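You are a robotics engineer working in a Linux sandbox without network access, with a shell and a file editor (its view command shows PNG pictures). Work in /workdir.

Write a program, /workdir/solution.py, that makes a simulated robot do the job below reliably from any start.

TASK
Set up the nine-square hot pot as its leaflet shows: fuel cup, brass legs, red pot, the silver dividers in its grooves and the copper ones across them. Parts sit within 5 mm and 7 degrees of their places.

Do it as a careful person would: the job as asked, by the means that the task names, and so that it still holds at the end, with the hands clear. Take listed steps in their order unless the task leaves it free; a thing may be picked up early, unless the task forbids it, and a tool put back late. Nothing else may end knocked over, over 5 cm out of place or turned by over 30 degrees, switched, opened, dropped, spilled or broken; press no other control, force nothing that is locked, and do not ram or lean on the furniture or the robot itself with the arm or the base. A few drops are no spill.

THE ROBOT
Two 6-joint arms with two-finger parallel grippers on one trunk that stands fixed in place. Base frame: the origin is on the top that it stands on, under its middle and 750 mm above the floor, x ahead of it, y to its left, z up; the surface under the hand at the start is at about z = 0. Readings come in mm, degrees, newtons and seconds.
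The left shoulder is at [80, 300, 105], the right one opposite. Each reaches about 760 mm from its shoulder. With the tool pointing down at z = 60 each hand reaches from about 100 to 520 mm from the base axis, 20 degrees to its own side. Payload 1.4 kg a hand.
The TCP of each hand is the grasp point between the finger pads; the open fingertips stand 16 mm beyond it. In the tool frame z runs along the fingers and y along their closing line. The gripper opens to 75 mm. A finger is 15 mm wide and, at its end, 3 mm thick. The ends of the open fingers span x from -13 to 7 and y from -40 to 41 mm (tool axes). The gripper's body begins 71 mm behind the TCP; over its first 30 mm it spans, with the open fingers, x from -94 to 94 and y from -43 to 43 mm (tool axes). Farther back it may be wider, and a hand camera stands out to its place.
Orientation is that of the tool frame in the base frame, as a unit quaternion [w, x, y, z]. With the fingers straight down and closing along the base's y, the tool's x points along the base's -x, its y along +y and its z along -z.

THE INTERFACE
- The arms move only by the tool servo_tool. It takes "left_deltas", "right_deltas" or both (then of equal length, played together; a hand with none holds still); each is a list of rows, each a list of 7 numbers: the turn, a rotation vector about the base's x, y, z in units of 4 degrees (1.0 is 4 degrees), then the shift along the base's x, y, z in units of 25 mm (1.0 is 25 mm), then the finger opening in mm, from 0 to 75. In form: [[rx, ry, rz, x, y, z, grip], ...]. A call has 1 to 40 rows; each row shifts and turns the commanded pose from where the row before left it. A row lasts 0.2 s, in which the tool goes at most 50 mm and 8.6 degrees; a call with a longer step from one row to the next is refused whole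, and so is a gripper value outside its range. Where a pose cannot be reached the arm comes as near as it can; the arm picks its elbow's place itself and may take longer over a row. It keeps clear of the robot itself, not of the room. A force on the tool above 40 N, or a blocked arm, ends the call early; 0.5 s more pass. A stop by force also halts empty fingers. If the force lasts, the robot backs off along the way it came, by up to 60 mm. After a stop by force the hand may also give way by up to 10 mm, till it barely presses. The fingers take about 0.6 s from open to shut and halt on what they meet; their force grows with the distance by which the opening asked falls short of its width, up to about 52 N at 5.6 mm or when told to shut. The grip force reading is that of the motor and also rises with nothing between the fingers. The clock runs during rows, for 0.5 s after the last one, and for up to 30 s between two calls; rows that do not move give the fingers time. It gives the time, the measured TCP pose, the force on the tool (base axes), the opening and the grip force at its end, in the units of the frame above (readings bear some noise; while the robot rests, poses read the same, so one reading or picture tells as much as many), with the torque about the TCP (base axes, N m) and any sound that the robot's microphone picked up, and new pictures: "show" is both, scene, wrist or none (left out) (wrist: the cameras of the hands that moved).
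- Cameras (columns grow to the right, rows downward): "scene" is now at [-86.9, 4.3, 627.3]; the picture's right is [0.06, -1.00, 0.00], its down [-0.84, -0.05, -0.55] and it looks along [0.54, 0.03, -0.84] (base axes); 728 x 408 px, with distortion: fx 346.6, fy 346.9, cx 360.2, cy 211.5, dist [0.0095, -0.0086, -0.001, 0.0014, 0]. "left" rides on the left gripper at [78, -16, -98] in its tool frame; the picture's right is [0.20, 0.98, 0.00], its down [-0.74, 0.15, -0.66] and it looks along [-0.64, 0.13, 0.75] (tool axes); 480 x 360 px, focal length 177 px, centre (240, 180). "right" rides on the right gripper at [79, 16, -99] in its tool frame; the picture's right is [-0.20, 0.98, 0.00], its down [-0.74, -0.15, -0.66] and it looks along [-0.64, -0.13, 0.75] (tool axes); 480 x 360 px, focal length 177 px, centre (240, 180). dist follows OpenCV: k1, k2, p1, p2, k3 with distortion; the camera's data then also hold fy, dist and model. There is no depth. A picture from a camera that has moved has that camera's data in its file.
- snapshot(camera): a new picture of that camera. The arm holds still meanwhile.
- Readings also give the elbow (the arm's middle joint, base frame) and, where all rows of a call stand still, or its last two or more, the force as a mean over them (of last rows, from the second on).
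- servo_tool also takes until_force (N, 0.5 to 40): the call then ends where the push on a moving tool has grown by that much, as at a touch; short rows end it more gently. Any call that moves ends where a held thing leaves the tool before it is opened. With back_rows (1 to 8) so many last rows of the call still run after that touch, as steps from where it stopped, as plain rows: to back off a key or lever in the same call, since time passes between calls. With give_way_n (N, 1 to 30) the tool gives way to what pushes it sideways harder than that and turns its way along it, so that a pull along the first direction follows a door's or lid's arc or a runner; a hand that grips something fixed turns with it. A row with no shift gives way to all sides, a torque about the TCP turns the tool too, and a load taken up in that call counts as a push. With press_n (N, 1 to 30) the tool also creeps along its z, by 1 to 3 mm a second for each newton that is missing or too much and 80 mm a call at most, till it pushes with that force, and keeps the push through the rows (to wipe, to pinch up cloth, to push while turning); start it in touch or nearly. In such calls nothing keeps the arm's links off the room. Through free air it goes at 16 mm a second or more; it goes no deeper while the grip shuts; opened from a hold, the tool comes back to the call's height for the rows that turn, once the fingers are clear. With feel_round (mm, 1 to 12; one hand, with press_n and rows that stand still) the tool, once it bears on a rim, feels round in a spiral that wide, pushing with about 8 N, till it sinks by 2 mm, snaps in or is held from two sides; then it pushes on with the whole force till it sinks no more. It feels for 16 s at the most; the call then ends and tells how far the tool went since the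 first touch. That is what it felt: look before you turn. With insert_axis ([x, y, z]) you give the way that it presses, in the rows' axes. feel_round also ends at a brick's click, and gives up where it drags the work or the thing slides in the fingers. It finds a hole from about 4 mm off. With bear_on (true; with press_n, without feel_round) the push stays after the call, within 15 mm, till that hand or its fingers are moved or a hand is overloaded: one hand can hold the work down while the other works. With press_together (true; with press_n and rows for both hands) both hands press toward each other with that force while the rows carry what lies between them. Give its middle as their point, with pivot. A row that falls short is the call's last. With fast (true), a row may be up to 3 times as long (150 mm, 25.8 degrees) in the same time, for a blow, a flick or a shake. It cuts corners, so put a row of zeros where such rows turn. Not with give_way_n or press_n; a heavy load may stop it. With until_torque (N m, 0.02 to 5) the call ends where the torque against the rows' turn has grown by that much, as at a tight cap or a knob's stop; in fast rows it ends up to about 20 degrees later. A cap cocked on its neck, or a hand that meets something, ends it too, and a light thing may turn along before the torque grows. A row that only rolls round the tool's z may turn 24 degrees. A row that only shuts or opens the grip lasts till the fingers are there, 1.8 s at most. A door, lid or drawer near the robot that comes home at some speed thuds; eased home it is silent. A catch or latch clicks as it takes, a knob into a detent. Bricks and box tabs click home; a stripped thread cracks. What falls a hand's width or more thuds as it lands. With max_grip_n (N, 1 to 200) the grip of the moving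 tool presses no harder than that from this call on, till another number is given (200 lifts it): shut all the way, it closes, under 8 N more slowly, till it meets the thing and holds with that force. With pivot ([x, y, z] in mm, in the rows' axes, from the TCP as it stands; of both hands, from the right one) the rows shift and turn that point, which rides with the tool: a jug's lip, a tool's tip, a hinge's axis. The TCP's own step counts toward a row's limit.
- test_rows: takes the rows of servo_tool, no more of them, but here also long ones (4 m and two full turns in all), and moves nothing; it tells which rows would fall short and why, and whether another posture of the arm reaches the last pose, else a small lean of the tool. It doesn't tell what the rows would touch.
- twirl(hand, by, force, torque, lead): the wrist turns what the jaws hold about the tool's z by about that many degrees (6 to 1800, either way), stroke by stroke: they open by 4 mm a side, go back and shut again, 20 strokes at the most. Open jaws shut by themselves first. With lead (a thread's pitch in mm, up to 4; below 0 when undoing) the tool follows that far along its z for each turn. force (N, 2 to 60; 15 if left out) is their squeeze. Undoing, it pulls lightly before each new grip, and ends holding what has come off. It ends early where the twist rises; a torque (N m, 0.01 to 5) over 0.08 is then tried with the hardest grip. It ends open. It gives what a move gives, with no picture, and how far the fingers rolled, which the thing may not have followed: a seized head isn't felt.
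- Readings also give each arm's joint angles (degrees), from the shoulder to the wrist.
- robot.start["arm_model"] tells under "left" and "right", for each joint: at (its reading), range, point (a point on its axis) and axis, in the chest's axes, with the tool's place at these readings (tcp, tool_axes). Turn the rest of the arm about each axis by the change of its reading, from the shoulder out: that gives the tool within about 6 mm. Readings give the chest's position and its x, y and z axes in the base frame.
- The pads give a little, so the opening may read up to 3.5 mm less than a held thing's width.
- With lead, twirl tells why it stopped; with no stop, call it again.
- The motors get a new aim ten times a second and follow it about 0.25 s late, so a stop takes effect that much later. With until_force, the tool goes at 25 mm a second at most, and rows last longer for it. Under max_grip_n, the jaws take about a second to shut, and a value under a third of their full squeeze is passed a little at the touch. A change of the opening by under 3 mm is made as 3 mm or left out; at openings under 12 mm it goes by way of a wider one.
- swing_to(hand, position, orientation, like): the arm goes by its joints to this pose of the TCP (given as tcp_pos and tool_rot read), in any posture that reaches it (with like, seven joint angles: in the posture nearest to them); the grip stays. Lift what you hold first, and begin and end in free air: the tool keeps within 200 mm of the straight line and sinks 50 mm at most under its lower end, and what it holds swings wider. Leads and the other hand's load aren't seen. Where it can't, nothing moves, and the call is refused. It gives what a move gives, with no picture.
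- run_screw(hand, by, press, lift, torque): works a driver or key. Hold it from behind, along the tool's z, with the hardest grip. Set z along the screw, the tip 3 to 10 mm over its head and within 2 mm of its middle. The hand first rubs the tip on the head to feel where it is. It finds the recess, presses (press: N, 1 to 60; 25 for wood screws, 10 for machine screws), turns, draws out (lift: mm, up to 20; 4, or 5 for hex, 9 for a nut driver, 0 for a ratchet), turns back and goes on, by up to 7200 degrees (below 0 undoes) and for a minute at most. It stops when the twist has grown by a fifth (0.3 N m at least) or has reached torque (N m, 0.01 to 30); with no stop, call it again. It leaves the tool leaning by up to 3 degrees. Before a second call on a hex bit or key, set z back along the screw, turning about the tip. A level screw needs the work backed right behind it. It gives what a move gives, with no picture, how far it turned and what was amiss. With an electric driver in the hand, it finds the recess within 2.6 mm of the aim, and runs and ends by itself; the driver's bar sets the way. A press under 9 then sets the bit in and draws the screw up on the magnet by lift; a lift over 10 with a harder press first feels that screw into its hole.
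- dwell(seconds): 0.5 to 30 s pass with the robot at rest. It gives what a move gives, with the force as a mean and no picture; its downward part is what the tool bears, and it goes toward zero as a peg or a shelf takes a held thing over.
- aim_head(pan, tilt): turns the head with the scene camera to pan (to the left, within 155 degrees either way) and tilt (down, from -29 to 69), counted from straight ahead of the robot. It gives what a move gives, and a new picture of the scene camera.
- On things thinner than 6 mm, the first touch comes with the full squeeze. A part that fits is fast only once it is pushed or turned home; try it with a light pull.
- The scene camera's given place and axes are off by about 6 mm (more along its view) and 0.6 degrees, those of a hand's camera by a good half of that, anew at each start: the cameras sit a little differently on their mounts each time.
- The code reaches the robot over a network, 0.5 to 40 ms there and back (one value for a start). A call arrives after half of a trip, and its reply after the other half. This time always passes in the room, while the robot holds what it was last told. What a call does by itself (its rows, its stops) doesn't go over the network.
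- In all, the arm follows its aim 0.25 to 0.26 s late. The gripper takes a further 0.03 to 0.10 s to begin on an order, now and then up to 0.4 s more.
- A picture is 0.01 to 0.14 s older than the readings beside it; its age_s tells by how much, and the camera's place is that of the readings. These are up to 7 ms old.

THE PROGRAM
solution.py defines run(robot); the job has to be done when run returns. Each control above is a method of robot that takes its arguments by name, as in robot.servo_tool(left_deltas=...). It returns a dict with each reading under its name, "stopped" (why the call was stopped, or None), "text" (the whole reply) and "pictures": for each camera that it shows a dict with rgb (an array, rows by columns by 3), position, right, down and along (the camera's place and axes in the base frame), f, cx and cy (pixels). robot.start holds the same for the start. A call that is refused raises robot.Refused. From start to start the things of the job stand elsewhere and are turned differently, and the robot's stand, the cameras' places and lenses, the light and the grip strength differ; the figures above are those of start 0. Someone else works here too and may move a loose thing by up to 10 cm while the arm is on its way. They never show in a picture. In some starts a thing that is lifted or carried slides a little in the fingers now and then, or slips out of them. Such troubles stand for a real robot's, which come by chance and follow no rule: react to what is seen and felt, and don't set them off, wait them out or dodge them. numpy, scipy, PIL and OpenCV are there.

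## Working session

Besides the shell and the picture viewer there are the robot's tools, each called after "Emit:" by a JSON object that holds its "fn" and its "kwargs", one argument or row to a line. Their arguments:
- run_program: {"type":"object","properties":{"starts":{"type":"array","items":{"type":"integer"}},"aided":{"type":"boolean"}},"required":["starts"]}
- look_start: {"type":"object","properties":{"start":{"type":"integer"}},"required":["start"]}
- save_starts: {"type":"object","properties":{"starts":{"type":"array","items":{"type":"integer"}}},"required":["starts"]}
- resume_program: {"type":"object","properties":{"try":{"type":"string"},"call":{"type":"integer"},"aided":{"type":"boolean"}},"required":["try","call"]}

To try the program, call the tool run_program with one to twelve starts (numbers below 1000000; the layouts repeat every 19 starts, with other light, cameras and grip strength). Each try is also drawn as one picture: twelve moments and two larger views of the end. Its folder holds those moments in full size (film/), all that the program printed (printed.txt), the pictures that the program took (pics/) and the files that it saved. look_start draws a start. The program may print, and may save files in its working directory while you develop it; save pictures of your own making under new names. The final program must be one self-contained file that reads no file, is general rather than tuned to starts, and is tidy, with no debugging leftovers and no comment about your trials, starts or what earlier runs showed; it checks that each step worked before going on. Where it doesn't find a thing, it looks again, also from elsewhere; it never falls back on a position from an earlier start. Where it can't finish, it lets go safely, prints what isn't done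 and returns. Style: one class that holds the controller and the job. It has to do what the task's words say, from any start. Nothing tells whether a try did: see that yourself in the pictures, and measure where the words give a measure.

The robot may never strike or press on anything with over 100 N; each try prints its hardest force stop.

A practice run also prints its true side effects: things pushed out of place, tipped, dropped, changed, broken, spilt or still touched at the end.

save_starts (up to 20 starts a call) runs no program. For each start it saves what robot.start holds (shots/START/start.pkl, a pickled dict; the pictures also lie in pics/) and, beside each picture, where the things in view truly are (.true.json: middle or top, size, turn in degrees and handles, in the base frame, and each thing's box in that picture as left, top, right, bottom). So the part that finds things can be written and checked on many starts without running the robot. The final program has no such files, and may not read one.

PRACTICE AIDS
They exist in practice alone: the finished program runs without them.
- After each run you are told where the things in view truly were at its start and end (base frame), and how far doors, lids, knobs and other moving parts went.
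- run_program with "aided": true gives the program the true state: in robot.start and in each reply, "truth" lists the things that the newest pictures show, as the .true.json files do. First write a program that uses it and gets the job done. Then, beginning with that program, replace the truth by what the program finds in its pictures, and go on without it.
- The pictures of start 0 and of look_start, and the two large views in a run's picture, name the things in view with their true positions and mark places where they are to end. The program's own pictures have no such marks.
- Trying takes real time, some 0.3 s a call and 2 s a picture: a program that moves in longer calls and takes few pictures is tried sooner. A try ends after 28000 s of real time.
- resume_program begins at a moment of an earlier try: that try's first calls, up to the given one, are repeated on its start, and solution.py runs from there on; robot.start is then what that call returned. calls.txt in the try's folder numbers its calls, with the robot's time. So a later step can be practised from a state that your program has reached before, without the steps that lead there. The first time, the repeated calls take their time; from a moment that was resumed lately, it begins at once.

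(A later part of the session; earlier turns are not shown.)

View /workdir/dev/a.png

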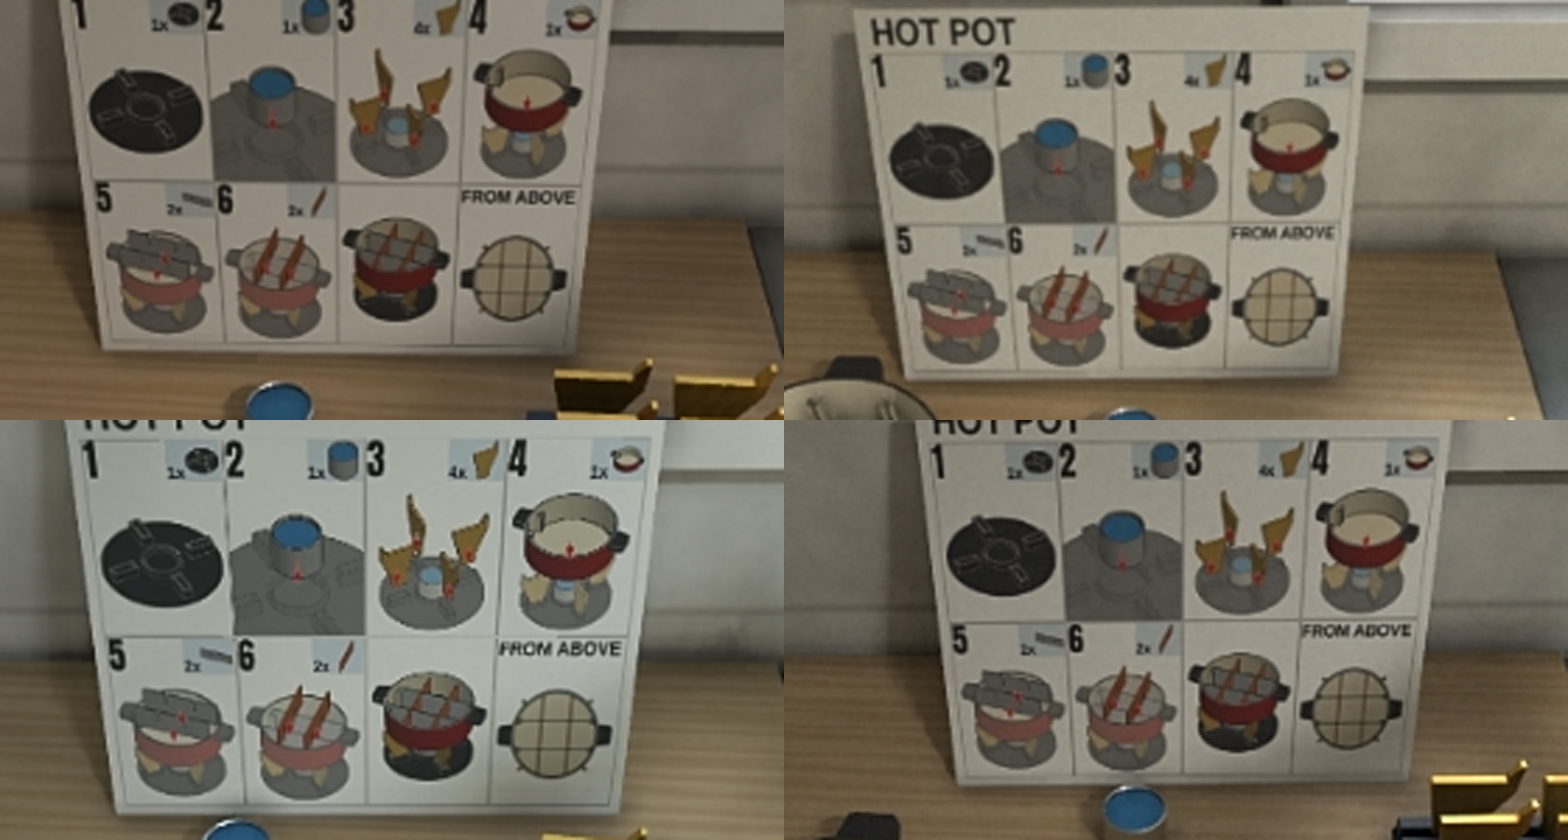

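Emit:
{"fn": "run_program", "kwargs": {
  "starts": [111,112,113,114,115,116,117,118,119,120,121,122]
}}

```text
start 111: the program ran to its end; ended at 887 s after 396 calls; force stops 0; side effects: none; picture: runs/031_start111/film.png
truly, at the start (base frame, mm): cast iron stove plate middle [256.0, 40.0, 14.0], turned 173.0 degrees; fuel cup middle [495.0, 188.0, 19.0], turned 92.0 degrees; brass stove leg middle [363.0, -288.0, 54.0], turned -93.0 degrees; brass stove leg middle [367.0, -196.0, 54.0], turned -93.0 degrees; brass stove leg middle [406.0, -290.0, 54.0], turned -93.0 degrees; brass stove leg middle [410.0, -198.0, 54.0], turned -93.0 degrees; red hot pot middle [307.0, 310.0, 32.0], turned -5.0 degrees; silver divider middle [220.0, -234.0, 34.0], turned -93.0 degrees; silver divider middle [255.0, -236.0, 34.0], turned -93.0 degrees; copper divider middle [290.0, -237.0, 34.0], turned -93.0 degrees; copper divider middle [325.0, -239.0, 34.0], turned -93.0 degrees; blue drying rack middle [314.0, -239.0, 11.0], turned -93.0 degrees; end board middle [294.0, -445.0, 24.0], turned -90.0 degrees; square dish middle [387.0, 478.0, 14.0], turned -84.0 degrees; grooved side board middle [390.0, -495.0, 29.0], turned -90.0 degrees; grooved side board middle [342.0, -495.0, 29.0], turned -90.0 degrees
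truly, at the end (base frame, mm): cast iron stove plate middle [256.0, 40.0, 14.0], turned 173.0 degrees; brass stove leg middle [195.0, -7.0, 58.0], turned -142.0 degrees; brass stove leg middle [209.0, 101.0, 58.0], turned 128.0 degrees; red hot pot middle [255.0, 41.0, 120.0], turned -5.0 degrees; silver divider middle [252.0, 7.0, 118.0], turned 175.0 degrees; silver divider middle [258.0, 73.0, 118.0], turned -5.0 degrees; copper divider middle [288.0, 38.0, 118.0], turned -95.0 degrees; copper divider middle [223.0, 43.0, 118.0], turned -95.0 degrees; end board middle [294.0, -445.0, 24.0], turned -90.0 degrees; small triangular dish middle [257.0, 492.0, 14.0], turned -170.0 degrees; grooved side board middle [342.0, -495.0, 29.0], turned -90.0 degrees; end board middle [294.0, -545.0, 24.0], turned -90.0 degrees; green drying rack middle [342.0, -495.0, 1.0], turned -90.0 degrees; grooved side board middle [390.0, -495.0, 29.0], turned -90.0 degrees; ribbed drain board middle [177.0, -500.0, -1.0], turned -86.0 degrees; square dish middle [387.0, 478.0, 14.0], turned -84.0 degrees
Trouble: the right arm stopped short: stopped in row 8 (right hand): the held thing left the tool; the commanded pose is now the measured one.
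The hot pot is set up.

start 112: the program ran to its end; ended at 767 s after 403 calls; force stops 0; side effects: none; picture: runs/031_start112/film.png
truly, at the start (base frame, mm): cast iron stove plate middle [239.0, 41.0, 14.0], turned 73.0 degrees; fuel cup middle [439.0, 116.0, 19.0], turned -77.0 degrees; brass stove leg middle [346.0, -284.0, 54.0], turned -91.0 degrees; brass stove leg middle [349.0, -192.0, 54.0], turned -91.0 degrees; brass stove leg middle [389.0, -285.0, 54.0], turned -91.0 degrees; brass stove leg middle [392.0, -193.0, 54.0], turned -91.0 degrees; red hot pot middle [320.0, 291.0, 32.0], turned -2.0 degrees; silver divider middle [203.0, -234.0, 34.0], turned -91.0 degrees; silver divider middle [238.0, -235.0, 34.0], turned -91.0 degrees; copper divider middle [273.0, -236.0, 34.0], turned -91.0 degrees; copper divider middle [308.0, -236.0, 34.0], turned -91.0 degrees; blue drying rack middle [297.0, -236.0, 11.0], turned -91.0 degrees; end board middle [294.0, -445.0, 24.0], turned -90.0 degrees; square dish middle [387.0, 478.0, 14.0], turned -84.0 degrees; grooved side board middle [390.0, -495.0, 29.0], turned -90.0 degrees; grooved side board middle [342.0, -495.0, 29.0], turned -90.0 degrees
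truly, at the end (base frame, mm): cast iron stove plate middle [239.0, 41.0, 14.0], turned 73.0 degrees; brass stove leg middle [171.0, 5.0, 58.0], turned -152.0 degrees; brass stove leg middle [202.0, 110.0, 58.0], turned 118.0 degrees; red hot pot middle [237.0, 43.0, 120.0], turned -17.0 degrees; silver divider middle [247.0, 75.0, 118.0], turned -17.0 degrees; silver divider middle [227.0, 12.0, 118.0], turned -17.0 degrees; copper divider middle [206.0, 52.0, 118.0], turned -107.0 degrees; copper divider middle [269.0, 34.0, 118.0], turned -107.0 degrees; end board middle [294.0, -445.0, 24.0], turned -90.0 degrees; small triangular dish middle [257.0, 492.0, 14.0], turned -170.0 degrees; grooved side board middle [342.0, -495.0, 29.0], turned -90.0 degrees; end board middle [294.0, -545.0, 24.0], turned -90.0 degrees; green drying rack middle [342.0, -495.0, 1.0], turned -90.0 degrees; grooved side board middle [390.0, -495.0, 29.0], turned -90.0 degrees; ribbed drain board middle [177.0, -500.0, -1.0], turned -86.0 degrees; square dish middle [387.0, 478.0, 14.0], turned -84.0 degrees
The hot pot is set up.

start 113: the program ran to its end; ended at 733 s after 371 calls; force stops 0; side effects: none; picture: runs/031_start113/film.png
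truly, at the start (base frame, mm): cast iron stove plate middle [280.0, 31.0, 14.0], turned 158.0 degrees; fuel cup middle [481.0, 87.0, 19.0], turned 73.0 degrees; brass stove leg middle [431.0, -271.0, 54.0], turned -82.0 degrees; brass stove leg middle [419.0, -179.0, 54.0], turned -82.0 degrees; brass stove leg middle [473.0, -265.0, 54.0], turned -82.0 degrees; brass stove leg middle [461.0, -174.0, 54.0], turned -82.0 degrees; red hot pot middle [339.0, 317.0, 32.0], turned 2.0 degrees; silver divider middle [281.0, -244.0, 34.0], turned -82.0 degrees; silver divider middle [316.0, -239.0, 34.0], turned -82.0 degrees; copper divider middle [350.0, -235.0, 34.0], turned -82.0 degrees; copper divider middle [385.0, -230.0, 34.0], turned -82.0 degrees; blue drying rack middle [374.0, -232.0, 11.0], turned -82.0 degrees; end board middle [294.0, -445.0, 24.0], turned -90.0 degrees; square dish middle [387.0, 478.0, 14.0], turned -84.0 degrees; grooved side board middle [390.0, -495.0, 29.0], turned -90.0 degrees; grooved side board middle [342.0, -495.0, 29.0], turned -90.0 degrees
truly, at the end (base frame, mm): cast iron stove plate middle [280.0, 31.0, 14.0], turned 158.0 degrees; brass stove leg middle [209.0, 0.0, 58.0], turned -157.0 degrees; brass stove leg middle [250.0, 102.0, 58.0], turned 113.0 degrees; red hot pot middle [280.0, 31.0, 120.0], turned -21.0 degrees; silver divider middle [291.0, 61.0, 118.0], turned -21.0 degrees; silver divider middle [268.0, 0.0, 118.0], turned -21.0 degrees; copper divider middle [311.0, 19.0, 118.0], turned 69.0 degrees; copper divider middle [249.0, 43.0, 118.0], turned 69.0 degrees; end board middle [294.0, -445.0, 24.0], turned -90.0 degrees; grooved side board middle [342.0, -495.0, 29.0], turned -90.0 degrees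; small triangular dish middle [257.0, 492.0, 14.0], turned -170.0 degrees; end board middle [294.0, -545.0, 24.0], turned -90.0 degrees; green drying rack middle [342.0, -495.0, 1.0], turned -90.0 degrees; grooved side board middle [390.0, -495.0, 29.0], turned -90.0 degrees; ribbed drain board middle [177.0, -500.0, -1.0], turned -86.0 degrees; square dish middle [387.0, 478.0, 14.0], turned -84.0 degrees
The hot pot is set up.

start 114: the program ran to its end; ended at 919 s after 433 calls; force stops 0; side effects: none; picture: runs/031_start114/film.png
truly, at the start (base frame, mm): cast iron stove plate middle [300.0, 35.0, 14.0], turned -116.0 degrees; fuel cup middle [482.0, 125.0, 19.0], turned 88.0 degrees; brass stove leg middle [445.0, -276.0, 54.0], turned -89.0 degrees; brass stove leg middle [443.0, -184.0, 54.0], turned -89.0 degrees; brass stove leg middle [488.0, -275.0, 54.0], turned -89.0 degrees; brass stove leg middle [486.0, -183.0, 54.0], turned -89.0 degrees; red hot pot middle [338.0, 314.0, 32.0], turned -3.0 degrees; silver divider middle [299.0, -233.0, 34.0], turned -89.0 degrees; silver divider middle [334.0, -232.0, 34.0], turned -89.0 degrees; copper divider middle [369.0, -231.0, 34.0], turned -89.0 degrees; copper divider middle [404.0, -231.0, 34.0], turned -89.0 degrees; blue drying rack middle [393.0, -231.0, 11.0], turned -89.0 degrees; end board middle [294.0, -445.0, 24.0], turned -90.0 degrees; square dish middle [387.0, 478.0, 14.0], turned -84.0 degrees; grooved side board middle [390.0, -495.0, 29.0], turned -90.0 degrees; grooved side board middle [342.0, -495.0, 29.0], turned -90.0 degrees
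truly, at the end (base frame, mm): cast iron stove plate middle [300.0, 35.0, 14.0], turned -116.0 degrees; brass stove leg middle [227.0, 9.0, 58.0], turned -161.0 degrees; brass stove leg middle [275.0, 108.0, 58.0], turned 109.0 degrees; red hot pot middle [300.0, 34.0, 120.0], turned -24.0 degrees; silver divider middle [314.0, 64.0, 118.0], turned -24.0 degrees; silver divider middle [286.0, 4.0, 118.0], turned -24.0 degrees; copper divider middle [270.0, 48.0, 118.0], turned -115.0 degrees; copper divider middle [331.0, 20.0, 118.0], turned -114.0 degrees; end board middle [294.0, -445.0, 24.0], turned -90.0 degrees; small triangular dish middle [257.0, 492.0, 14.0], turned -170.0 degrees; grooved side board middle [342.0, -495.0, 29.0], turned -90.0 degrees; end board middle [294.0, -545.0, 24.0], turned -90.0 degrees; green drying rack middle [342.0, -495.0, 1.0], turned -90.0 degrees; grooved side board middle [390.0, -495.0, 29.0], turned -90.0 degrees; ribbed drain board middle [177.0, -500.0, -1.0], turned -86.0 degrees; square dish middle [387.0, 478.0, 14.0], turned -84.0 degrees
Trouble: the right arm stopped short: stopped in row 7 (right hand): the held thing left the tool; the commanded pose is now the measured one.
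The hot pot is set up.

start 115: the program ran to its end; ended at 849 s after 437 calls; force stops 0; side effects: none; picture: runs/031_start115/film.png
truly, at the start (base frame, mm): cast iron stove plate middle [413.0, 10.0, 14.0], turned -7.0 degrees; fuel cup middle [497.0, 165.0, 19.0], turned 90.0 degrees; brass stove leg middle [361.0, -272.0, 54.0], turned -90.0 degrees; brass stove leg middle [362.0, -180.0, 54.0], turned -90.0 degrees; brass stove leg middle [404.0, -272.0, 54.0], turned -90.0 degrees; brass stove leg middle [405.0, -180.0, 54.0], turned -90.0 degrees; red hot pot middle [308.0, 268.0, 32.0], turned 1.0 degrees; silver divider middle [216.0, -225.0, 34.0], turned -90.0 degrees; silver divider middle [251.0, -225.0, 34.0], turned -90.0 degrees; copper divider middle [286.0, -225.0, 34.0], turned -90.0 degrees; copper divider middle [321.0, -225.0, 34.0], turned -90.0 degrees; blue drying rack middle [310.0, -225.0, 11.0], turned -90.0 degrees; end board middle [294.0, -445.0, 24.0], turned -90.0 degrees; square dish middle [387.0, 478.0, 14.0], turned -84.0 degrees; grooved side board middle [390.0, -495.0, 29.0], turned -90.0 degrees; grooved side board middle [342.0, -495.0, 29.0], turned -90.0 degrees
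truly, at the end (base frame, mm): cast iron stove plate middle [413.0, 10.0, 14.0], turned -7.0 degrees; brass stove leg middle [352.0, -38.0, 58.0], turned -142.0 degrees; brass stove leg middle [365.0, 71.0, 58.0], turned 128.0 degrees; red hot pot middle [412.0, 11.0, 120.0], turned -7.0 degrees; silver divider middle [407.0, -22.0, 118.0], turned -7.0 degrees; silver divider middle [415.0, 43.0, 118.0], turned -7.0 degrees; copper divider middle [444.0, 7.0, 118.0], turned -97.0 degrees; copper divider middle [379.0, 14.0, 118.0], turned -97.0 degrees; end board middle [294.0, -445.0, 24.0], turned -90.0 degrees; small triangular dish middle [257.0, 492.0, 14.0], turned -170.0 degrees; grooved side board middle [342.0, -495.0, 29.0], turned -90.0 degrees; end board middle [294.0, -545.0, 24.0], turned -90.0 degrees; green drying rack middle [342.0, -495.0, 1.0], turned -90.0 degrees; grooved side board middle [390.0, -495.0, 29.0], turned -90.0 degrees; ribbed drain board middle [177.0, -500.0, -1.0], turned -86.0 degrees; square dish middle [387.0, 478.0, 14.0], turned -84.0 degrees
The hot pot is set up.

start 116: the program ran to its end; ended at 688 s after 340 calls; force stops 0; side effects: none; picture: runs/031_start116/film.png
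truly, at the start (base frame, mm): cast iron stove plate middle [236.0, 2.0, 14.0], turned -179.0 degrees; fuel cup middle [464.0, 25.0, 19.0], turned -43.0 degrees; brass stove leg middle [462.0, -273.0, 54.0], turned -86.0 degrees; brass stove leg middle [455.0, -181.0, 54.0], turned -86.0 degrees; brass stove leg middle [505.0, -269.0, 54.0], turned -86.0 degrees; brass stove leg middle [498.0, -178.0, 54.0], turned -86.0 degrees; red hot pot middle [265.0, 236.0, 32.0], turned 1.0 degrees; silver divider middle [314.0, -238.0, 34.0], turned -86.0 degrees; silver divider middle [349.0, -235.0, 34.0], turned -86.0 degrees; copper divider middle [384.0, -232.0, 34.0], turned -86.0 degrees; copper divider middle [418.0, -230.0, 34.0], turned -86.0 degrees; blue drying rack middle [407.0, -230.0, 11.0], turned -86.0 degrees; end board middle [294.0, -445.0, 24.0], turned -90.0 degrees; square dish middle [387.0, 478.0, 14.0], turned -84.0 degrees; grooved side board middle [390.0, -495.0, 29.0], turned -90.0 degrees; grooved side board middle [342.0, -495.0, 29.0], turned -90.0 degrees
truly, at the end (base frame, mm): cast iron stove plate middle [236.0, 2.0, 14.0], turned -179.0 degrees; brass stove leg middle [181.0, 56.0, 58.0], turned 136.0 degrees; brass stove leg middle [183.0, -54.0, 58.0], turned -134.0 degrees; red hot pot middle [235.0, 1.0, 120.0], turned 2.0 degrees; silver divider middle [237.0, -31.0, 118.0], turned -178.0 degrees; silver divider middle [235.0, 35.0, 118.0], turned -178.0 degrees; copper divider middle [269.0, 3.0, 118.0], turned -88.0 degrees; copper divider middle [203.0, 1.0, 118.0], turned -88.0 degrees; end board middle [294.0, -445.0, 24.0], turned -90.0 degrees; small triangular dish middle [257.0, 492.0, 14.0], turned -170.0 degrees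; grooved side board middle [342.0, -495.0, 29.0], turned -90.0 degrees; end board middle [294.0, -545.0, 24.0], turned -90.0 degrees; green drying rack middle [342.0, -495.0, 1.0], turned -90.0 degrees; grooved side board middle [390.0, -495.0, 29.0], turned -90.0 degrees; ribbed drain board middle [177.0, -500.0, -1.0], turned -86.0 degrees; square dish middle [387.0, 478.0, 14.0], turned -84.0 degrees
The hot pot is set up.

start 117: the program ran to its end; ended at 773 s after 388 calls; force stops 0; side effects: none; picture: runs/031_start117/film.png
truly, at the start (base frame, mm): cast iron stove plate middle [213.0, -10.0, 14.0], turned -32.0 degrees; fuel cup middle [432.0, 23.0, 19.0], turned 83.0 degrees; brass stove leg middle [377.0, -314.0, 54.0], turned -88.0 degrees; brass stove leg middle [374.0, -222.0, 54.0], turned -88.0 degrees; brass stove leg middle [420.0, -313.0, 54.0], turned -88.0 degrees; brass stove leg middle [417.0, -221.0, 54.0], turned -88.0 degrees; red hot pot middle [331.0, 266.0, 32.0], turned 2.0 degrees; silver divider middle [231.0, -272.0, 34.0], turned -88.0 degrees; silver divider middle [266.0, -271.0, 34.0], turned -88.0 degrees; copper divider middle [301.0, -270.0, 34.0], turned -88.0 degrees; copper divider middle [336.0, -269.0, 34.0], turned -88.0 degrees; blue drying rack middle [325.0, -269.0, 11.0], turned -88.0 degrees; square dish middle [337.0, 428.0, 14.0], turned -84.0 degrees; small triangular dish middle [447.0, 480.0, 14.0], turned -82.0 degrees; end board middle [244.0, -495.0, 24.0], turned -90.0 degrees; grooved side board middle [340.0, -545.0, 29.0], turned -90.0 degrees
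truly, at the end (base frame, mm): cast iron stove plate middle [213.0, -10.0, 14.0], turned -32.0 degrees; brass stove leg middle [137.0, -27.0, 58.0], turned -168.0 degrees; brass stove leg middle [196.0, 66.0, 58.0], turned 103.0 degrees; red hot pot middle [213.0, -8.0, 120.0], turned -32.0 degrees; silver divider middle [230.0, 20.0, 118.0], turned -32.0 degrees; silver divider middle [195.0, -36.0, 118.0], turned -32.0 degrees; copper divider middle [241.0, -26.0, 118.0], turned -123.0 degrees; copper divider middle [185.0, 10.0, 118.0], turned 57.0 degrees; end board middle [244.0, -495.0, 24.0], turned -90.0 degrees; grooved side board middle [292.0, -545.0, 29.0], turned -90.0 degrees; small triangular dish middle [207.0, 442.0, 14.0], turned -170.0 degrees; grooved side board middle [340.0, -545.0, 29.0], turned -90.0 degrees; square dish middle [337.0, 428.0, 14.0], turned -84.0 degrees; green drying rack middle [292.0, -545.0, 1.0], turned -90.0 degrees; end board middle [244.0, -595.0, 24.0], turned -90.0 degrees; lacquer tray middle [267.0, 615.0, 9.0], turned -90.0 degrees
The hot pot is set up.

start 118: the program ran to its end; ended at 767 s after 398 calls; force stops 0; side effects: none; picture: runs/031_start118/film.png
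truly, at the start (base frame, mm): cast iron stove plate middle [261.0, 30.0, 14.0], turned 173.0 degrees; fuel cup middle [448.0, 83.0, 19.0], turned 91.0 degrees; brass stove leg middle [395.0, -257.0, 54.0], turned -93.0 degrees; brass stove leg middle [400.0, -165.0, 54.0], turned -93.0 degrees; brass stove leg middle [438.0, -259.0, 54.0], turned -93.0 degrees; brass stove leg middle [443.0, -167.0, 54.0], turned -93.0 degrees; red hot pot middle [258.0, 268.0, 32.0], turned -180.0 degrees; silver divider middle [252.0, -203.0, 34.0], turned -93.0 degrees; silver divider middle [287.0, -205.0, 34.0], turned -93.0 degrees; copper divider middle [322.0, -207.0, 34.0], turned -93.0 degrees; copper divider middle [357.0, -209.0, 34.0], turned -93.0 degrees; blue drying rack middle [346.0, -208.0, 11.0], turned -93.0 degrees; end board middle [294.0, -445.0, 24.0], turned -90.0 degrees; square dish middle [387.0, 478.0, 14.0], turned -84.0 degrees; grooved side board middle [390.0, -495.0, 29.0], turned -90.0 degrees; grooved side board middle [342.0, -495.0, 29.0], turned -90.0 degrees
truly, at the end (base frame, mm): cast iron stove plate middle [261.0, 30.0, 14.0], turned 173.0 degrees; brass stove leg middle [200.0, -18.0, 58.0], turned -142.0 degrees; brass stove leg middle [213.0, 91.0, 58.0], turned 128.0 degrees; red hot pot middle [260.0, 31.0, 120.0], turned 173.0 degrees; silver divider middle [264.0, 64.0, 118.0], turned -6.0 degrees; silver divider middle [257.0, -1.0, 118.0], turned -6.0 degrees; copper divider middle [293.0, 28.0, 118.0], turned -96.0 degrees; copper divider middle [229.0, 35.0, 118.0], turned -96.0 degrees; end board middle [294.0, -445.0, 24.0], turned -90.0 degrees; small triangular dish middle [257.0, 492.0, 14.0], turned -170.0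 degrees; end board middle [294.0, -545.0, 24.0], turned -90.0 degrees; grooved side board middle [342.0, -495.0, 29.0], turned -90.0 degrees; green drying rack middle [342.0, -495.0, 1.0], turned -90.0 degrees; grooved side board middle [390.0, -495.0, 29.0], turned -90.0 degrees; ribbed drain board middle [177.0, -500.0, -1.0], turned -86.0 degrees; square dish middle [387.0, 478.0, 14.0], turned -84.0 degrees
The hot pot is set up.

start 119: the program ran to its end; ended at 694 s after 364 calls; force stops 0; side effects: none; picture: runs/031_start119/film.png
truly, at the start (base frame, mm): cast iron stove plate middle [329.0, 70.0, 14.0], turned -88.0 degrees; fuel cup middle [484.0, 108.0, 19.0], turned 103.0 degrees; brass stove leg middle [407.0, -214.0, 54.0], turned -74.0 degrees; brass stove leg middle [382.0, -126.0, 54.0], turned -74.0 degrees; brass stove leg middle [448.0, -202.0, 54.0], turned -74.0 degrees; brass stove leg middle [423.0, -114.0, 54.0], turned -74.0 degrees; red hot pot middle [323.0, 310.0, 32.0], turned 5.0 degrees; silver divider middle [255.0, -210.0, 34.0], turned -74.0 degrees; silver divider middle [289.0, -200.0, 34.0], turned -74.0 degrees; copper divider middle [322.0, -190.0, 34.0], turned -74.0 degrees; copper divider middle [356.0, -181.0, 34.0], turned -74.0 degrees; blue drying rack middle [345.0, -184.0, 11.0], turned -74.0 degrees; end board middle [294.0, -445.0, 24.0], turned -90.0 degrees; square dish middle [387.0, 478.0, 14.0], turned -84.0 degrees; grooved side board middle [390.0, -495.0, 29.0], turned -90.0 degrees; grooved side board middle [342.0, -495.0, 29.0], turned -90.0 degrees
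truly, at the end (base frame, mm): cast iron stove plate middle [329.0, 70.0, 14.0], turned -88.0 degrees; brass stove leg middle [272.0, 124.0, 58.0], turned 137.0 degrees; brass stove leg middle [275.0, 14.0, 58.0], turned -134.0 degrees; red hot pot middle [326.0, 70.0, 120.0], turned 1.0 degrees; silver divider middle [326.0, 37.0, 118.0], turned 1.0 degrees; silver divider middle [325.0, 103.0, 118.0], turned 1.0 degrees; copper divider middle [292.0, 70.0, 118.0], turned -89.0 degrees; copper divider middle [358.0, 71.0, 118.0], turned -89.0 degrees; end board middle [294.0, -445.0, 24.0], turned -90.0 degrees; small triangular dish middle [257.0, 492.0, 14.0], turned -170.0 degrees; grooved side board middle [342.0, -495.0, 29.0], turned -90.0 degrees; end board middle [294.0, -545.0, 24.0], turned -90.0 degrees; green drying rack middle [342.0, -495.0, 1.0], turned -90.0 degrees; grooved side board middle [390.0, -495.0, 29.0], turned -90.0 degrees; ribbed drain board middle [177.0, -500.0, -1.0], turned -86.0 degrees; square dish middle [387.0, 478.0, 14.0], turned -84.0 degrees
The hot pot is set up.

start 120: the program ran to its end; ended at 679 s after 349 calls; force stops 0; side effects: none; picture: runs/031_start120/film.png
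truly, at the start (base frame, mm): cast iron stove plate middle [326.0, 56.0, 14.0], turned 8.0 degrees; fuel cup middle [489.0, 152.0, 19.0], turned 88.0 degrees; brass stove leg middle [325.0, -233.0, 54.0], turned -74.0 degrees; brass stove leg middle [299.0, -145.0, 54.0], turned -74.0 degrees; brass stove leg middle [366.0, -221.0, 54.0], turned -74.0 degrees; brass stove leg middle [341.0, -133.0, 54.0], turned -74.0 degrees; red hot pot middle [383.0, 303.0, 32.0], turned 0.0 degrees; silver divider middle [172.0, -228.0, 34.0], turned -74.0 degrees; silver divider middle [206.0, -219.0, 34.0], turned -74.0 degrees; copper divider middle [240.0, -209.0, 34.0], turned -74.0 degrees; copper divider middle [273.0, -199.0, 34.0], turned -74.0 degrees; blue drying rack middle [263.0, -203.0, 11.0], turned -74.0 degrees; end board middle [294.0, -445.0, 24.0], turned -90.0 degrees; square dish middle [387.0, 478.0, 14.0], turned -84.0 degrees; grooved side board middle [390.0, -495.0, 29.0], turned -90.0 degrees; grooved side board middle [342.0, -495.0, 29.0], turned -90.0 degrees
truly, at the end (base frame, mm): cast iron stove plate middle [326.0, 56.0, 14.0], turned 8.0 degrees; brass stove leg middle [280.0, -6.0, 58.0], turned -127.0 degrees; brass stove leg middle [265.0, 102.0, 58.0], turned 143.0 degrees; red hot pot middle [327.0, 55.0, 120.0], turned -82.0 degrees; silver divider middle [360.0, 59.0, 118.0], turned -82.0 degrees; silver divider middle [294.0, 51.0, 118.0], turned -82.0 degrees; copper divider middle [323.0, 87.0, 118.0], turned 8.0 degrees; copper divider middle [331.0, 23.0, 118.0], turned -172.0 degrees; end board middle [294.0, -445.0, 24.0], turned -90.0 degrees; small triangular dish middle [257.0, 492.0, 14.0], turned -170.0 degrees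; grooved side board middle [342.0, -495.0, 29.0], turned -90.0 degrees; end board middle [294.0, -545.0, 24.0], turned -90.0 degrees; green drying rack middle [342.0, -495.0, 1.0], turned -90.0 degrees; grooved side board middle [390.0, -495.0, 29.0], turned -90.0 degrees; ribbed drain board middle [177.0, -500.0, -1.0], turned -86.0 degrees; square dish middle [387.0, 478.0, 14.0], turned -84.0 degrees
The hot pot is set up.

start 121: the program ran to its end; ended at 686 s after 369 calls; force stops 0; side effects: none; picture: runs/031_start121/film.png
truly, at the start (base frame, mm): cast iron stove plate middle [298.0, -123.0, 14.0], turned -98.0 degrees; fuel cup middle [483.0, -97.0, 19.0], turned 77.0 degrees; brass stove leg middle [335.0, -420.0, 54.0], turned -86.0 degrees; brass stove leg middle [329.0, -328.0, 54.0], turned -86.0 degrees; brass stove leg middle [378.0, -417.0, 54.0], turned -86.0 degrees; brass stove leg middle [372.0, -325.0, 54.0], turned -86.0 degrees; red hot pot middle [302.0, 127.0, 32.0], turned 6.0 degrees; silver divider middle [187.0, -383.0, 34.0], turned -86.0 degrees; silver divider middle [222.0, -380.0, 34.0], turned -86.0 degrees; copper divider middle [257.0, -378.0, 34.0], turned -86.0 degrees; copper divider middle [292.0, -376.0, 34.0], turned -86.0 degrees; square dish middle [387.0, 328.0, 14.0], turned -84.0 degrees; small triangular dish middle [497.0, 380.0, 14.0], turned -82.0 degrees; ribbed drain board middle [177.0, -650.0, -1.0], turned -86.0 degrees; end board middle [294.0, -595.0, 24.0], turned -90.0 degrees; small triangular dish middle [257.0, 342.0, 14.0], turned -170.0 degrees
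truly, at the end (base frame, mm): cast iron stove plate middle [298.0, -123.0, 14.0], turned -98.0 degrees; fuel cup middle [298.0, -122.0, 31.0], turned 109.0 degrees; brass stove leg middle [252.0, -61.0, 58.0], turned 127.0 degrees; brass stove leg middle [236.0, -169.0, 58.0], turned -143.0 degrees; brass stove leg middle [359.0, -76.0, 58.0], turned 37.0 degrees; brass stove leg middle [345.0, -184.0, 58.0], turned -53.0 degrees; red hot pot middle [296.0, -123.0, 120.0], turned -7.0 degrees; silver divider middle [300.0, -90.0, 118.0], turned -7.0 degrees; silver divider middle [293.0, -156.0, 118.0], turned -7.0 degrees; copper divider middle [329.0, -127.0, 118.0], turned 84.0 degrees; copper divider middle [264.0, -119.0, 118.0], turned 83.0 degrees; lacquer tray middle [317.0, 515.0, 9.0], turned -90.0 degrees; blue drying rack middle [281.0, -377.0, 11.0], turned -86.0 degrees; small triangular dish middle [257.0, 342.0, 14.0], turned -170.0 degrees; end board middle [294.0, -595.0, 24.0], turned -90.0 degrees; square dish middle [387.0, 328.0, 14.0], turned -84.0 degrees
The hot pot is set up.

start 122: the program ran to its end; ended at 733 s after 376 calls; force stops 0; side effects: none; picture: runs/031_start122/film.png
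truly, at the start (base frame, mm): cast iron stove plate middle [249.0, 38.0, 14.0], turned 173.0 degrees; fuel cup middle [444.0, 32.0, 19.0], turned -14.0 degrees; brass stove leg middle [351.0, -250.0, 54.0], turned -79.0 degrees; brass stove leg middle [334.0, -160.0, 54.0], turned -79.0 degrees; brass stove leg middle [393.0, -242.0, 54.0], turned -79.0 degrees; brass stove leg middle [376.0, -152.0, 54.0], turned -79.0 degrees; red hot pot middle [386.0, 284.0, 32.0], turned -2.0 degrees; silver divider middle [200.0, -232.0, 34.0], turned -79.0 degrees; silver divider middle [235.0, -226.0, 34.0], turned -79.0 degrees; copper divider middle [269.0, -219.0, 34.0], turned -79.0 degrees; copper divider middle [303.0, -213.0, 34.0], turned -79.0 degrees; blue drying rack middle [292.0, -215.0, 11.0], turned -79.0 degrees; square dish middle [387.0, 478.0, 14.0], turned -84.0 degrees; end board middle [294.0, -445.0, 24.0], turned -90.0 degrees; grooved side board middle [390.0, -495.0, 29.0], turned -90.0 degrees; grooved side board middle [342.0, -495.0, 29.0], turned -90.0 degrees
truly, at the end (base frame, mm): cast iron stove plate middle [249.0, 38.0, 14.0], turned 173.0 degrees; brass stove leg middle [187.0, -10.0, 58.0], turned -142.0 degrees; brass stove leg middle [201.0, 99.0, 58.0], turned 128.0 degrees; red hot pot middle [247.0, 39.0, 120.0], turned -6.0 degrees; silver divider middle [243.0, 6.0, 118.0], turned -6.0 degrees; silver divider middle [251.0, 72.0, 118.0], turned -6.0 degrees; copper divider middle [214.0, 43.0, 118.0], turned -97.0 degrees; copper divider middle [280.0, 36.0, 118.0], turned -97.0 degrees; end board middle [294.0, -445.0, 24.0], turned -90.0 degrees; small triangular dish middle [257.0, 492.0, 14.0], turned -170.0 degrees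; end board middle [294.0, -545.0, 24.0], turned -90.0 degrees; grooved side board middle [342.0, -495.0, 29.0], turned -90.0 degrees; green drying rack middle [342.0, -495.0, 1.0], turned -90.0 degrees; grooved side board middle [390.0, -495.0, 29.0], turned -90.0 degrees; ribbed drain board middle [177.0, -500.0, -1.0], turned -86.0 degrees; square dish middle [387.0, 478.0, 14.0], turned -84.0 degrees
The hot pot is set up.
```

```bash
cd /workdir; for s in 111 114; do grep -n -i -E "left the tool|dwell" runs/031_start$s/calls.txt | cut -c1-220; done; sed -n 1,3p runs/031_start111/calls.txt | cut -c1-200
python - <<'E'
import glob,json,cv2,numpy as np,re,os
rows=[]
for s in (111,114):
    d=f'/workdir/runs/031_start{s}'
    n=[int(re.match(r'\s*(\d+)',l).group(1)) for l in open(d+'/calls.txt') if 'dwell' in l][0]
    fs=sorted(glob.glob(d+'/pics/*.png'))
    print(s,n,len(fs))
E
```

```text
257:257 503.4 s dwell
292:292 552.5 s dwell
1 1.8 s servo_tool
2 3.5 s servo_tool
3 6.1 s servo_tool
111 257 107
114 292 115
```

View /workdir/runs/031_start114/film.png

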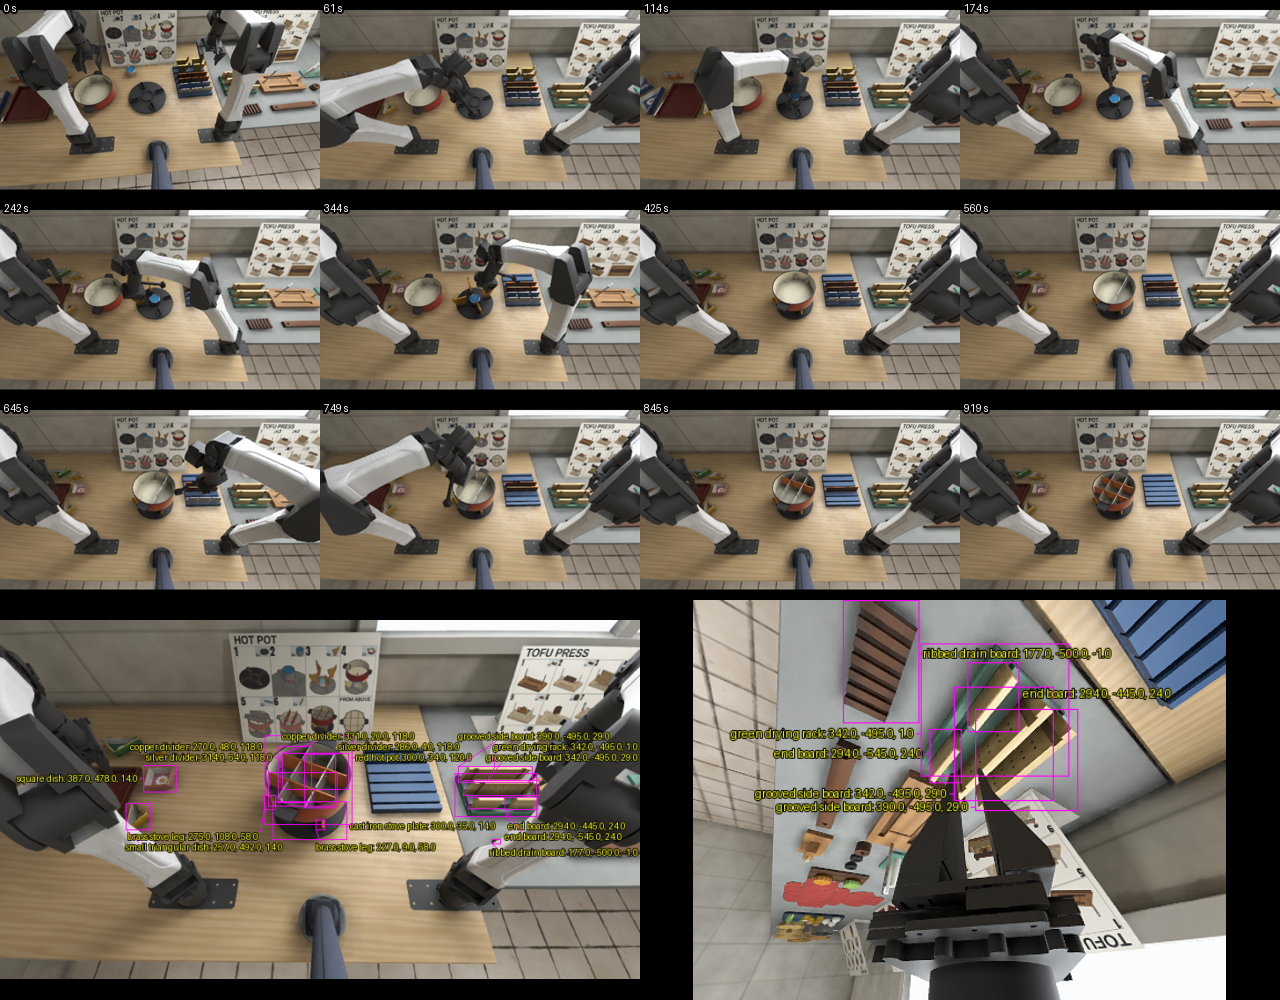

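```bash
cd /workdir; for s in 111 114; do n=$(grep dwell runs/031_start$s/calls.txt | cut -d' ' -f1); sed -n "$((n-6)),$((n+14))p" runs/031_start$s/calls.txt | tr '\n' ';'; echo; ls runs/031_start$s/pics/*.png | xargs -n1 basename | tr '\n' ' '; echo; done
```

```text
251 492.4 s servo_tool;252 493.5 s servo_tool;253 495.2 s servo_tool;254 497.6 s servo_tool;255 497.6 s snapshot;256 499.9 s servo_tool;257 503.4 s dwell;258 505.2 s servo_tool;259 511.1 s servo_tool;260 511.2 s snapshot;261 514.5 s snapshot;262 535.6 s servo_tool;263 536.5 s servo_tool;264 536.5 s snapshot;265 567.1 s servo_tool;266 573.0 s servo_tool;267 573.0 s snapshot;268 609.0 s servo_tool;269 609.0 s snapshot;270 642.1 s servo_tool;271 642.2 s snapshot;
000_left.png 000_right.png 000_scene.png 006_left.png 008_left.png 012_right.png 014_right.png 015_scene.png 016_scene.png 019_right.png 021_right.png 024_right.png 026_right.png 030_left.png 033_left.png 036_left.png 039_left.png 041_scene.png 044_left.png 049_left.png 055_left.png 058_left.png 062_left.png 075_left.png 078_scene.png 080_right.png 084_right.png 090_right.png 094_right.png 098_right.png 111_right.png 113_scene.png 115_right.png 118_right.png 126_right.png 130_right.png 135_right.png 148_right.png 150_scene.png 152_right.png 156_right.png 164_right.png 166_right.png 171_right.png 181_right.png 183_scene.png 185_right.png 188_right.png 194_right.png 196_right.png 200_right.png 209_right.png 211_scene.png 213_left.png 215_left.png 221_left.png 224_left.png 229_left.png 238_left.png 240_scene.png 242_right.png 247_right.png 253_right.png 255_right.png 259_right.png 275_right.png 277_scene.png 279_right.png 282_right.png 287_right.png 293_scene.png 294_scene.png 297_right.png 301_right.png 304_right.png 307_scene.png 309_left.png 311_scene.png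 313_right.png 316_right.png 322_right.png 324_right.png 325_scene.png 327_left.png 330_left.png 336_left.png 338_left.png 343_left.png 358_left.png 360_scene.png 362_right.png 365_right.png 370_right.png 372_right.png 375_right.png 393_right.png 395_scene.png 397_right.png 400_right.png 404_right.png 406_right.png 409_right.png 413_right.png 429_right.png 431_scene.png 433_left.png 435_scene.png 
286 541.1 s servo_tool;287 542.2 s servo_tool;288 544.0 s servo_tool;289 546.3 s servo_tool;290 546.3 s snapshot;291 549.0 s servo_tool;292 552.5 s dwell;293 554.2 s servo_tool;294 560.4 s servo_tool;295 560.4 s snapshot;296 563.5 s snapshot;297 579.5 s servo_tool;298 579.5 s snapshot;299 607.9 s servo_tool;300 607.9 s snapshot;301 645.2 s servo_tool;302 645.3 s snapshot;303 678.4 s servo_tool;304 678.4 s snapshot;305 682.4 s servo_tool;306 682.4 s snapshot;
000_left.png 000_right.png 000_scene.png 006_left.png 008_left.png 012_right.png 014_right.png 015_scene.png 016_scene.png 019_right.png 021_right.png 024_right.png 026_right.png 030_left.png 033_left.png 036_left.png 039_left.png 041_scene.png 044_left.png 047_left.png 053_left.png 056_left.png 061_left.png 067_left.png 080_left.png 083_scene.png 085_right.png 090_right.png 098_right.png 101_right.png 106_right.png 118_right.png 120_scene.png 122_right.png 128_right.png 135_right.png 139_right.png 142_right.png 154_right.png 157_scene.png 159_right.png 163_right.png 169_right.png 171_right.png 176_right.png 184_right.png 187_scene.png 189_right.png 193_right.png 200_right.png 202_right.png 207_right.png 217_right.png 220_scene.png 222_left.png 225_left.png 234_left.png 236_left.png 239_left.png 244_left.png 256_left.png 259_scene.png 261_right.png 264_right.png 268_right.png 271_right.png 272_scene.png 275_left.png 280_left.png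 288_left.png 290_left.png 295_left.png 311_left.png 313_left.png 315_scene.png 317_right.png 321_right.png 326_right.png 332_scene.png 333_scene.png 335_right.png 338_right.png 341_right.png 343_scene.png 345_left.png 347_scene.png 349_right.png 351_right.png 356_right.png 358_right.png 359_scene.png 361_left.png 365_left.png 371_left.png 373_left.png 379_left.png 394_left.png 396_left.png 398_scene.png 400_right.png 403_right.png 408_right.png 410_right.png 415_right.png 433_right.png 435_scene.png 437_right.png 441_right.png 447_right.png 449_right.png 454_right.png 469_right.png 471_scene.png 473_left.png 475_scene.png 
```

```bash
cd /workdir; python - <<'E'
import cv2,numpy as np
R=[]
for s,L in ((111,('287_right','297_right','304_right')),(114,('326_right','335_right','341_right'))):
    R.append(np.hstack([cv2.putText(cv2.imread(f'runs/031_start{s}/pics/{n}.png'),f'{s} {n}',(5,20),0,0.6,(0,255,255),2) for n in L]))
cv2.imwrite('dev/a.png',np.vstack(R))
E
```

```text
(no output)
```

View /workdir/dev/a.png

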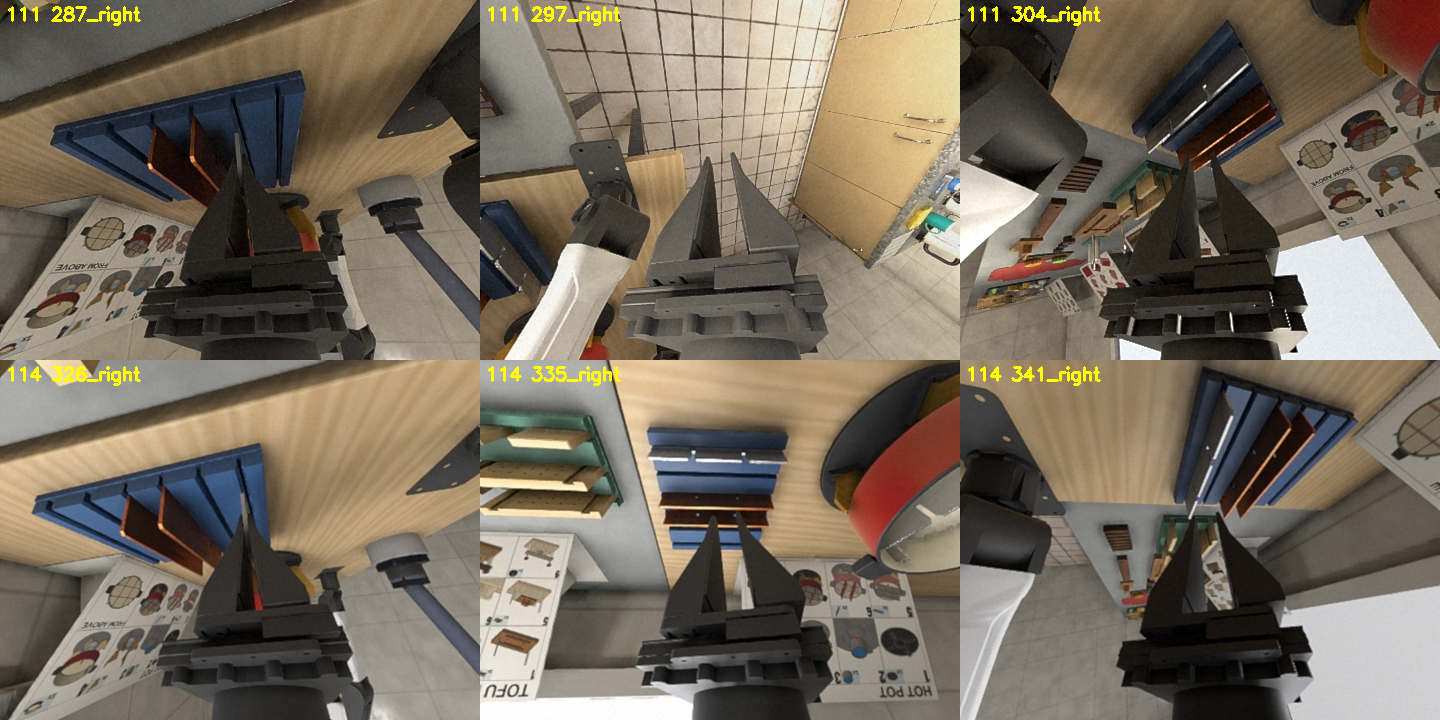

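```bash
cd /workdir; cat dev/sim2.py | head -80; python - <<'E'
import json
for n in ('297_right','301_right','304_right'):
    j=json.load(open(f'/workdir/runs/031_start111/pics/{n}.json')); print(n,j['position'],j['along'])
E
```

```text
# dry run of the planner with random arm errors, shifted things and slides
from sim import *
import sim
class Wild(Dry):
    def see_held(s,v,hand):
        name,g=s.held[hand],s.grasp[hand]
        if not hasattr(g,'done') or s.rnd.random()<s.slippy:
            tw=s.rnd.normal(size=6)*g.slide*.6*(not hasattr(g,'done'));G=invert(s.local(name))@from_twist(tw)
            if hasattr(g,'done') and kind_of(name)!='pot':
                d=s.rnd.uniform(2,7)
                if getattr(g,'slid',0)+d<12: G=G@pose(*d*s.where(hand)[2,:3]*[1,0,1]);g.slid=getattr(g,'slid',0)+d;s.out.append('~')
            g.done=1;s.attach(name,hand,invert(G),np.zeros(6))
        return True
    def take(s,p):
        s.robot.width[p.hand]=p.grasp.width;s.out.append(('>' if s.holder() else ' '+p.name[:3]+':')+p.hand[0]+(f'{p.cost:.0f}' if p.cost>15 else ''));HotPot.take(s,p)
    def snags(s,p,l):
        r=HotPot.snags(s,p,l)
        if r: s.out.append('*')
        return r
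    def ways_to_fill(s,*a):
        w=super().ways_to_fill(*a)
        if w.leeway: s.out.append(f' (L{w.leeway})')
        return w
    def route(s,h,T,o):
        p=HotPot.route(s,h,T,o);g=s.clearance(h,p,o,s.balls_now(OTHER[h]),s.load_of(h));s.gaps.append(g.min())
        if cramped(p): s.out.append('[cr]')
        return p
    def attempt(s,step):
        try: return step() or False
        except RuntimeError as e: s.out.append(f' [!{e}]');s.n+=1;assert s.n<5
def wild(seed):
    n=seed%19;R=Fake(n);J=Wild(R);R.T={h:J.read_pose(h) for h in SIDE};rnd=J.rnd=np.random.default_rng(seed);J.out=[];J.n=0;J.slippy=rnd.choice([0,0,.15])
    all_=pose(*rnd.normal(size=2)*5,0,rnd.normal()*1)
    J.Y={k:all_@T@pose(*rnd.normal(size=2)*3,0,rnd.normal()*2) for k,T in lay.layout(n).items()};J.pics=0;J.gaps=[];t=time.time()
    for h in SIDE:
        for f in ('base','joints'):
            sl=J.frames[f'{h} {f}'].slot;J.state[sl]=rnd.normal(size=6)*np.sqrt(np.diag(J.covariance)[sl])
    import io,contextlib
    try:
        with contextlib.redirect_stdout(io.StringIO()): J.run()
    except AssertionError: J.out.append(' FAIL')
    print(f'{seed}/{n}'+''.join(J.out),f'| gap {min(J.gaps):.0f} {time.time()-t:.0f}s',flush=True);return J
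if __name__=='__main__':
    for n in eval(sys.argv[1]): wild(n)
297_right [-11.1, -492.3, 322.1] [-0.3313, 0.5218, -0.7861]
301_right [154.6, -393.0, 225.4] [0.3821, 0.8338, -0.3984]
304_right [75.1, -148.2, 229.9] [0.7422, -0.5061, -0.4393]
```

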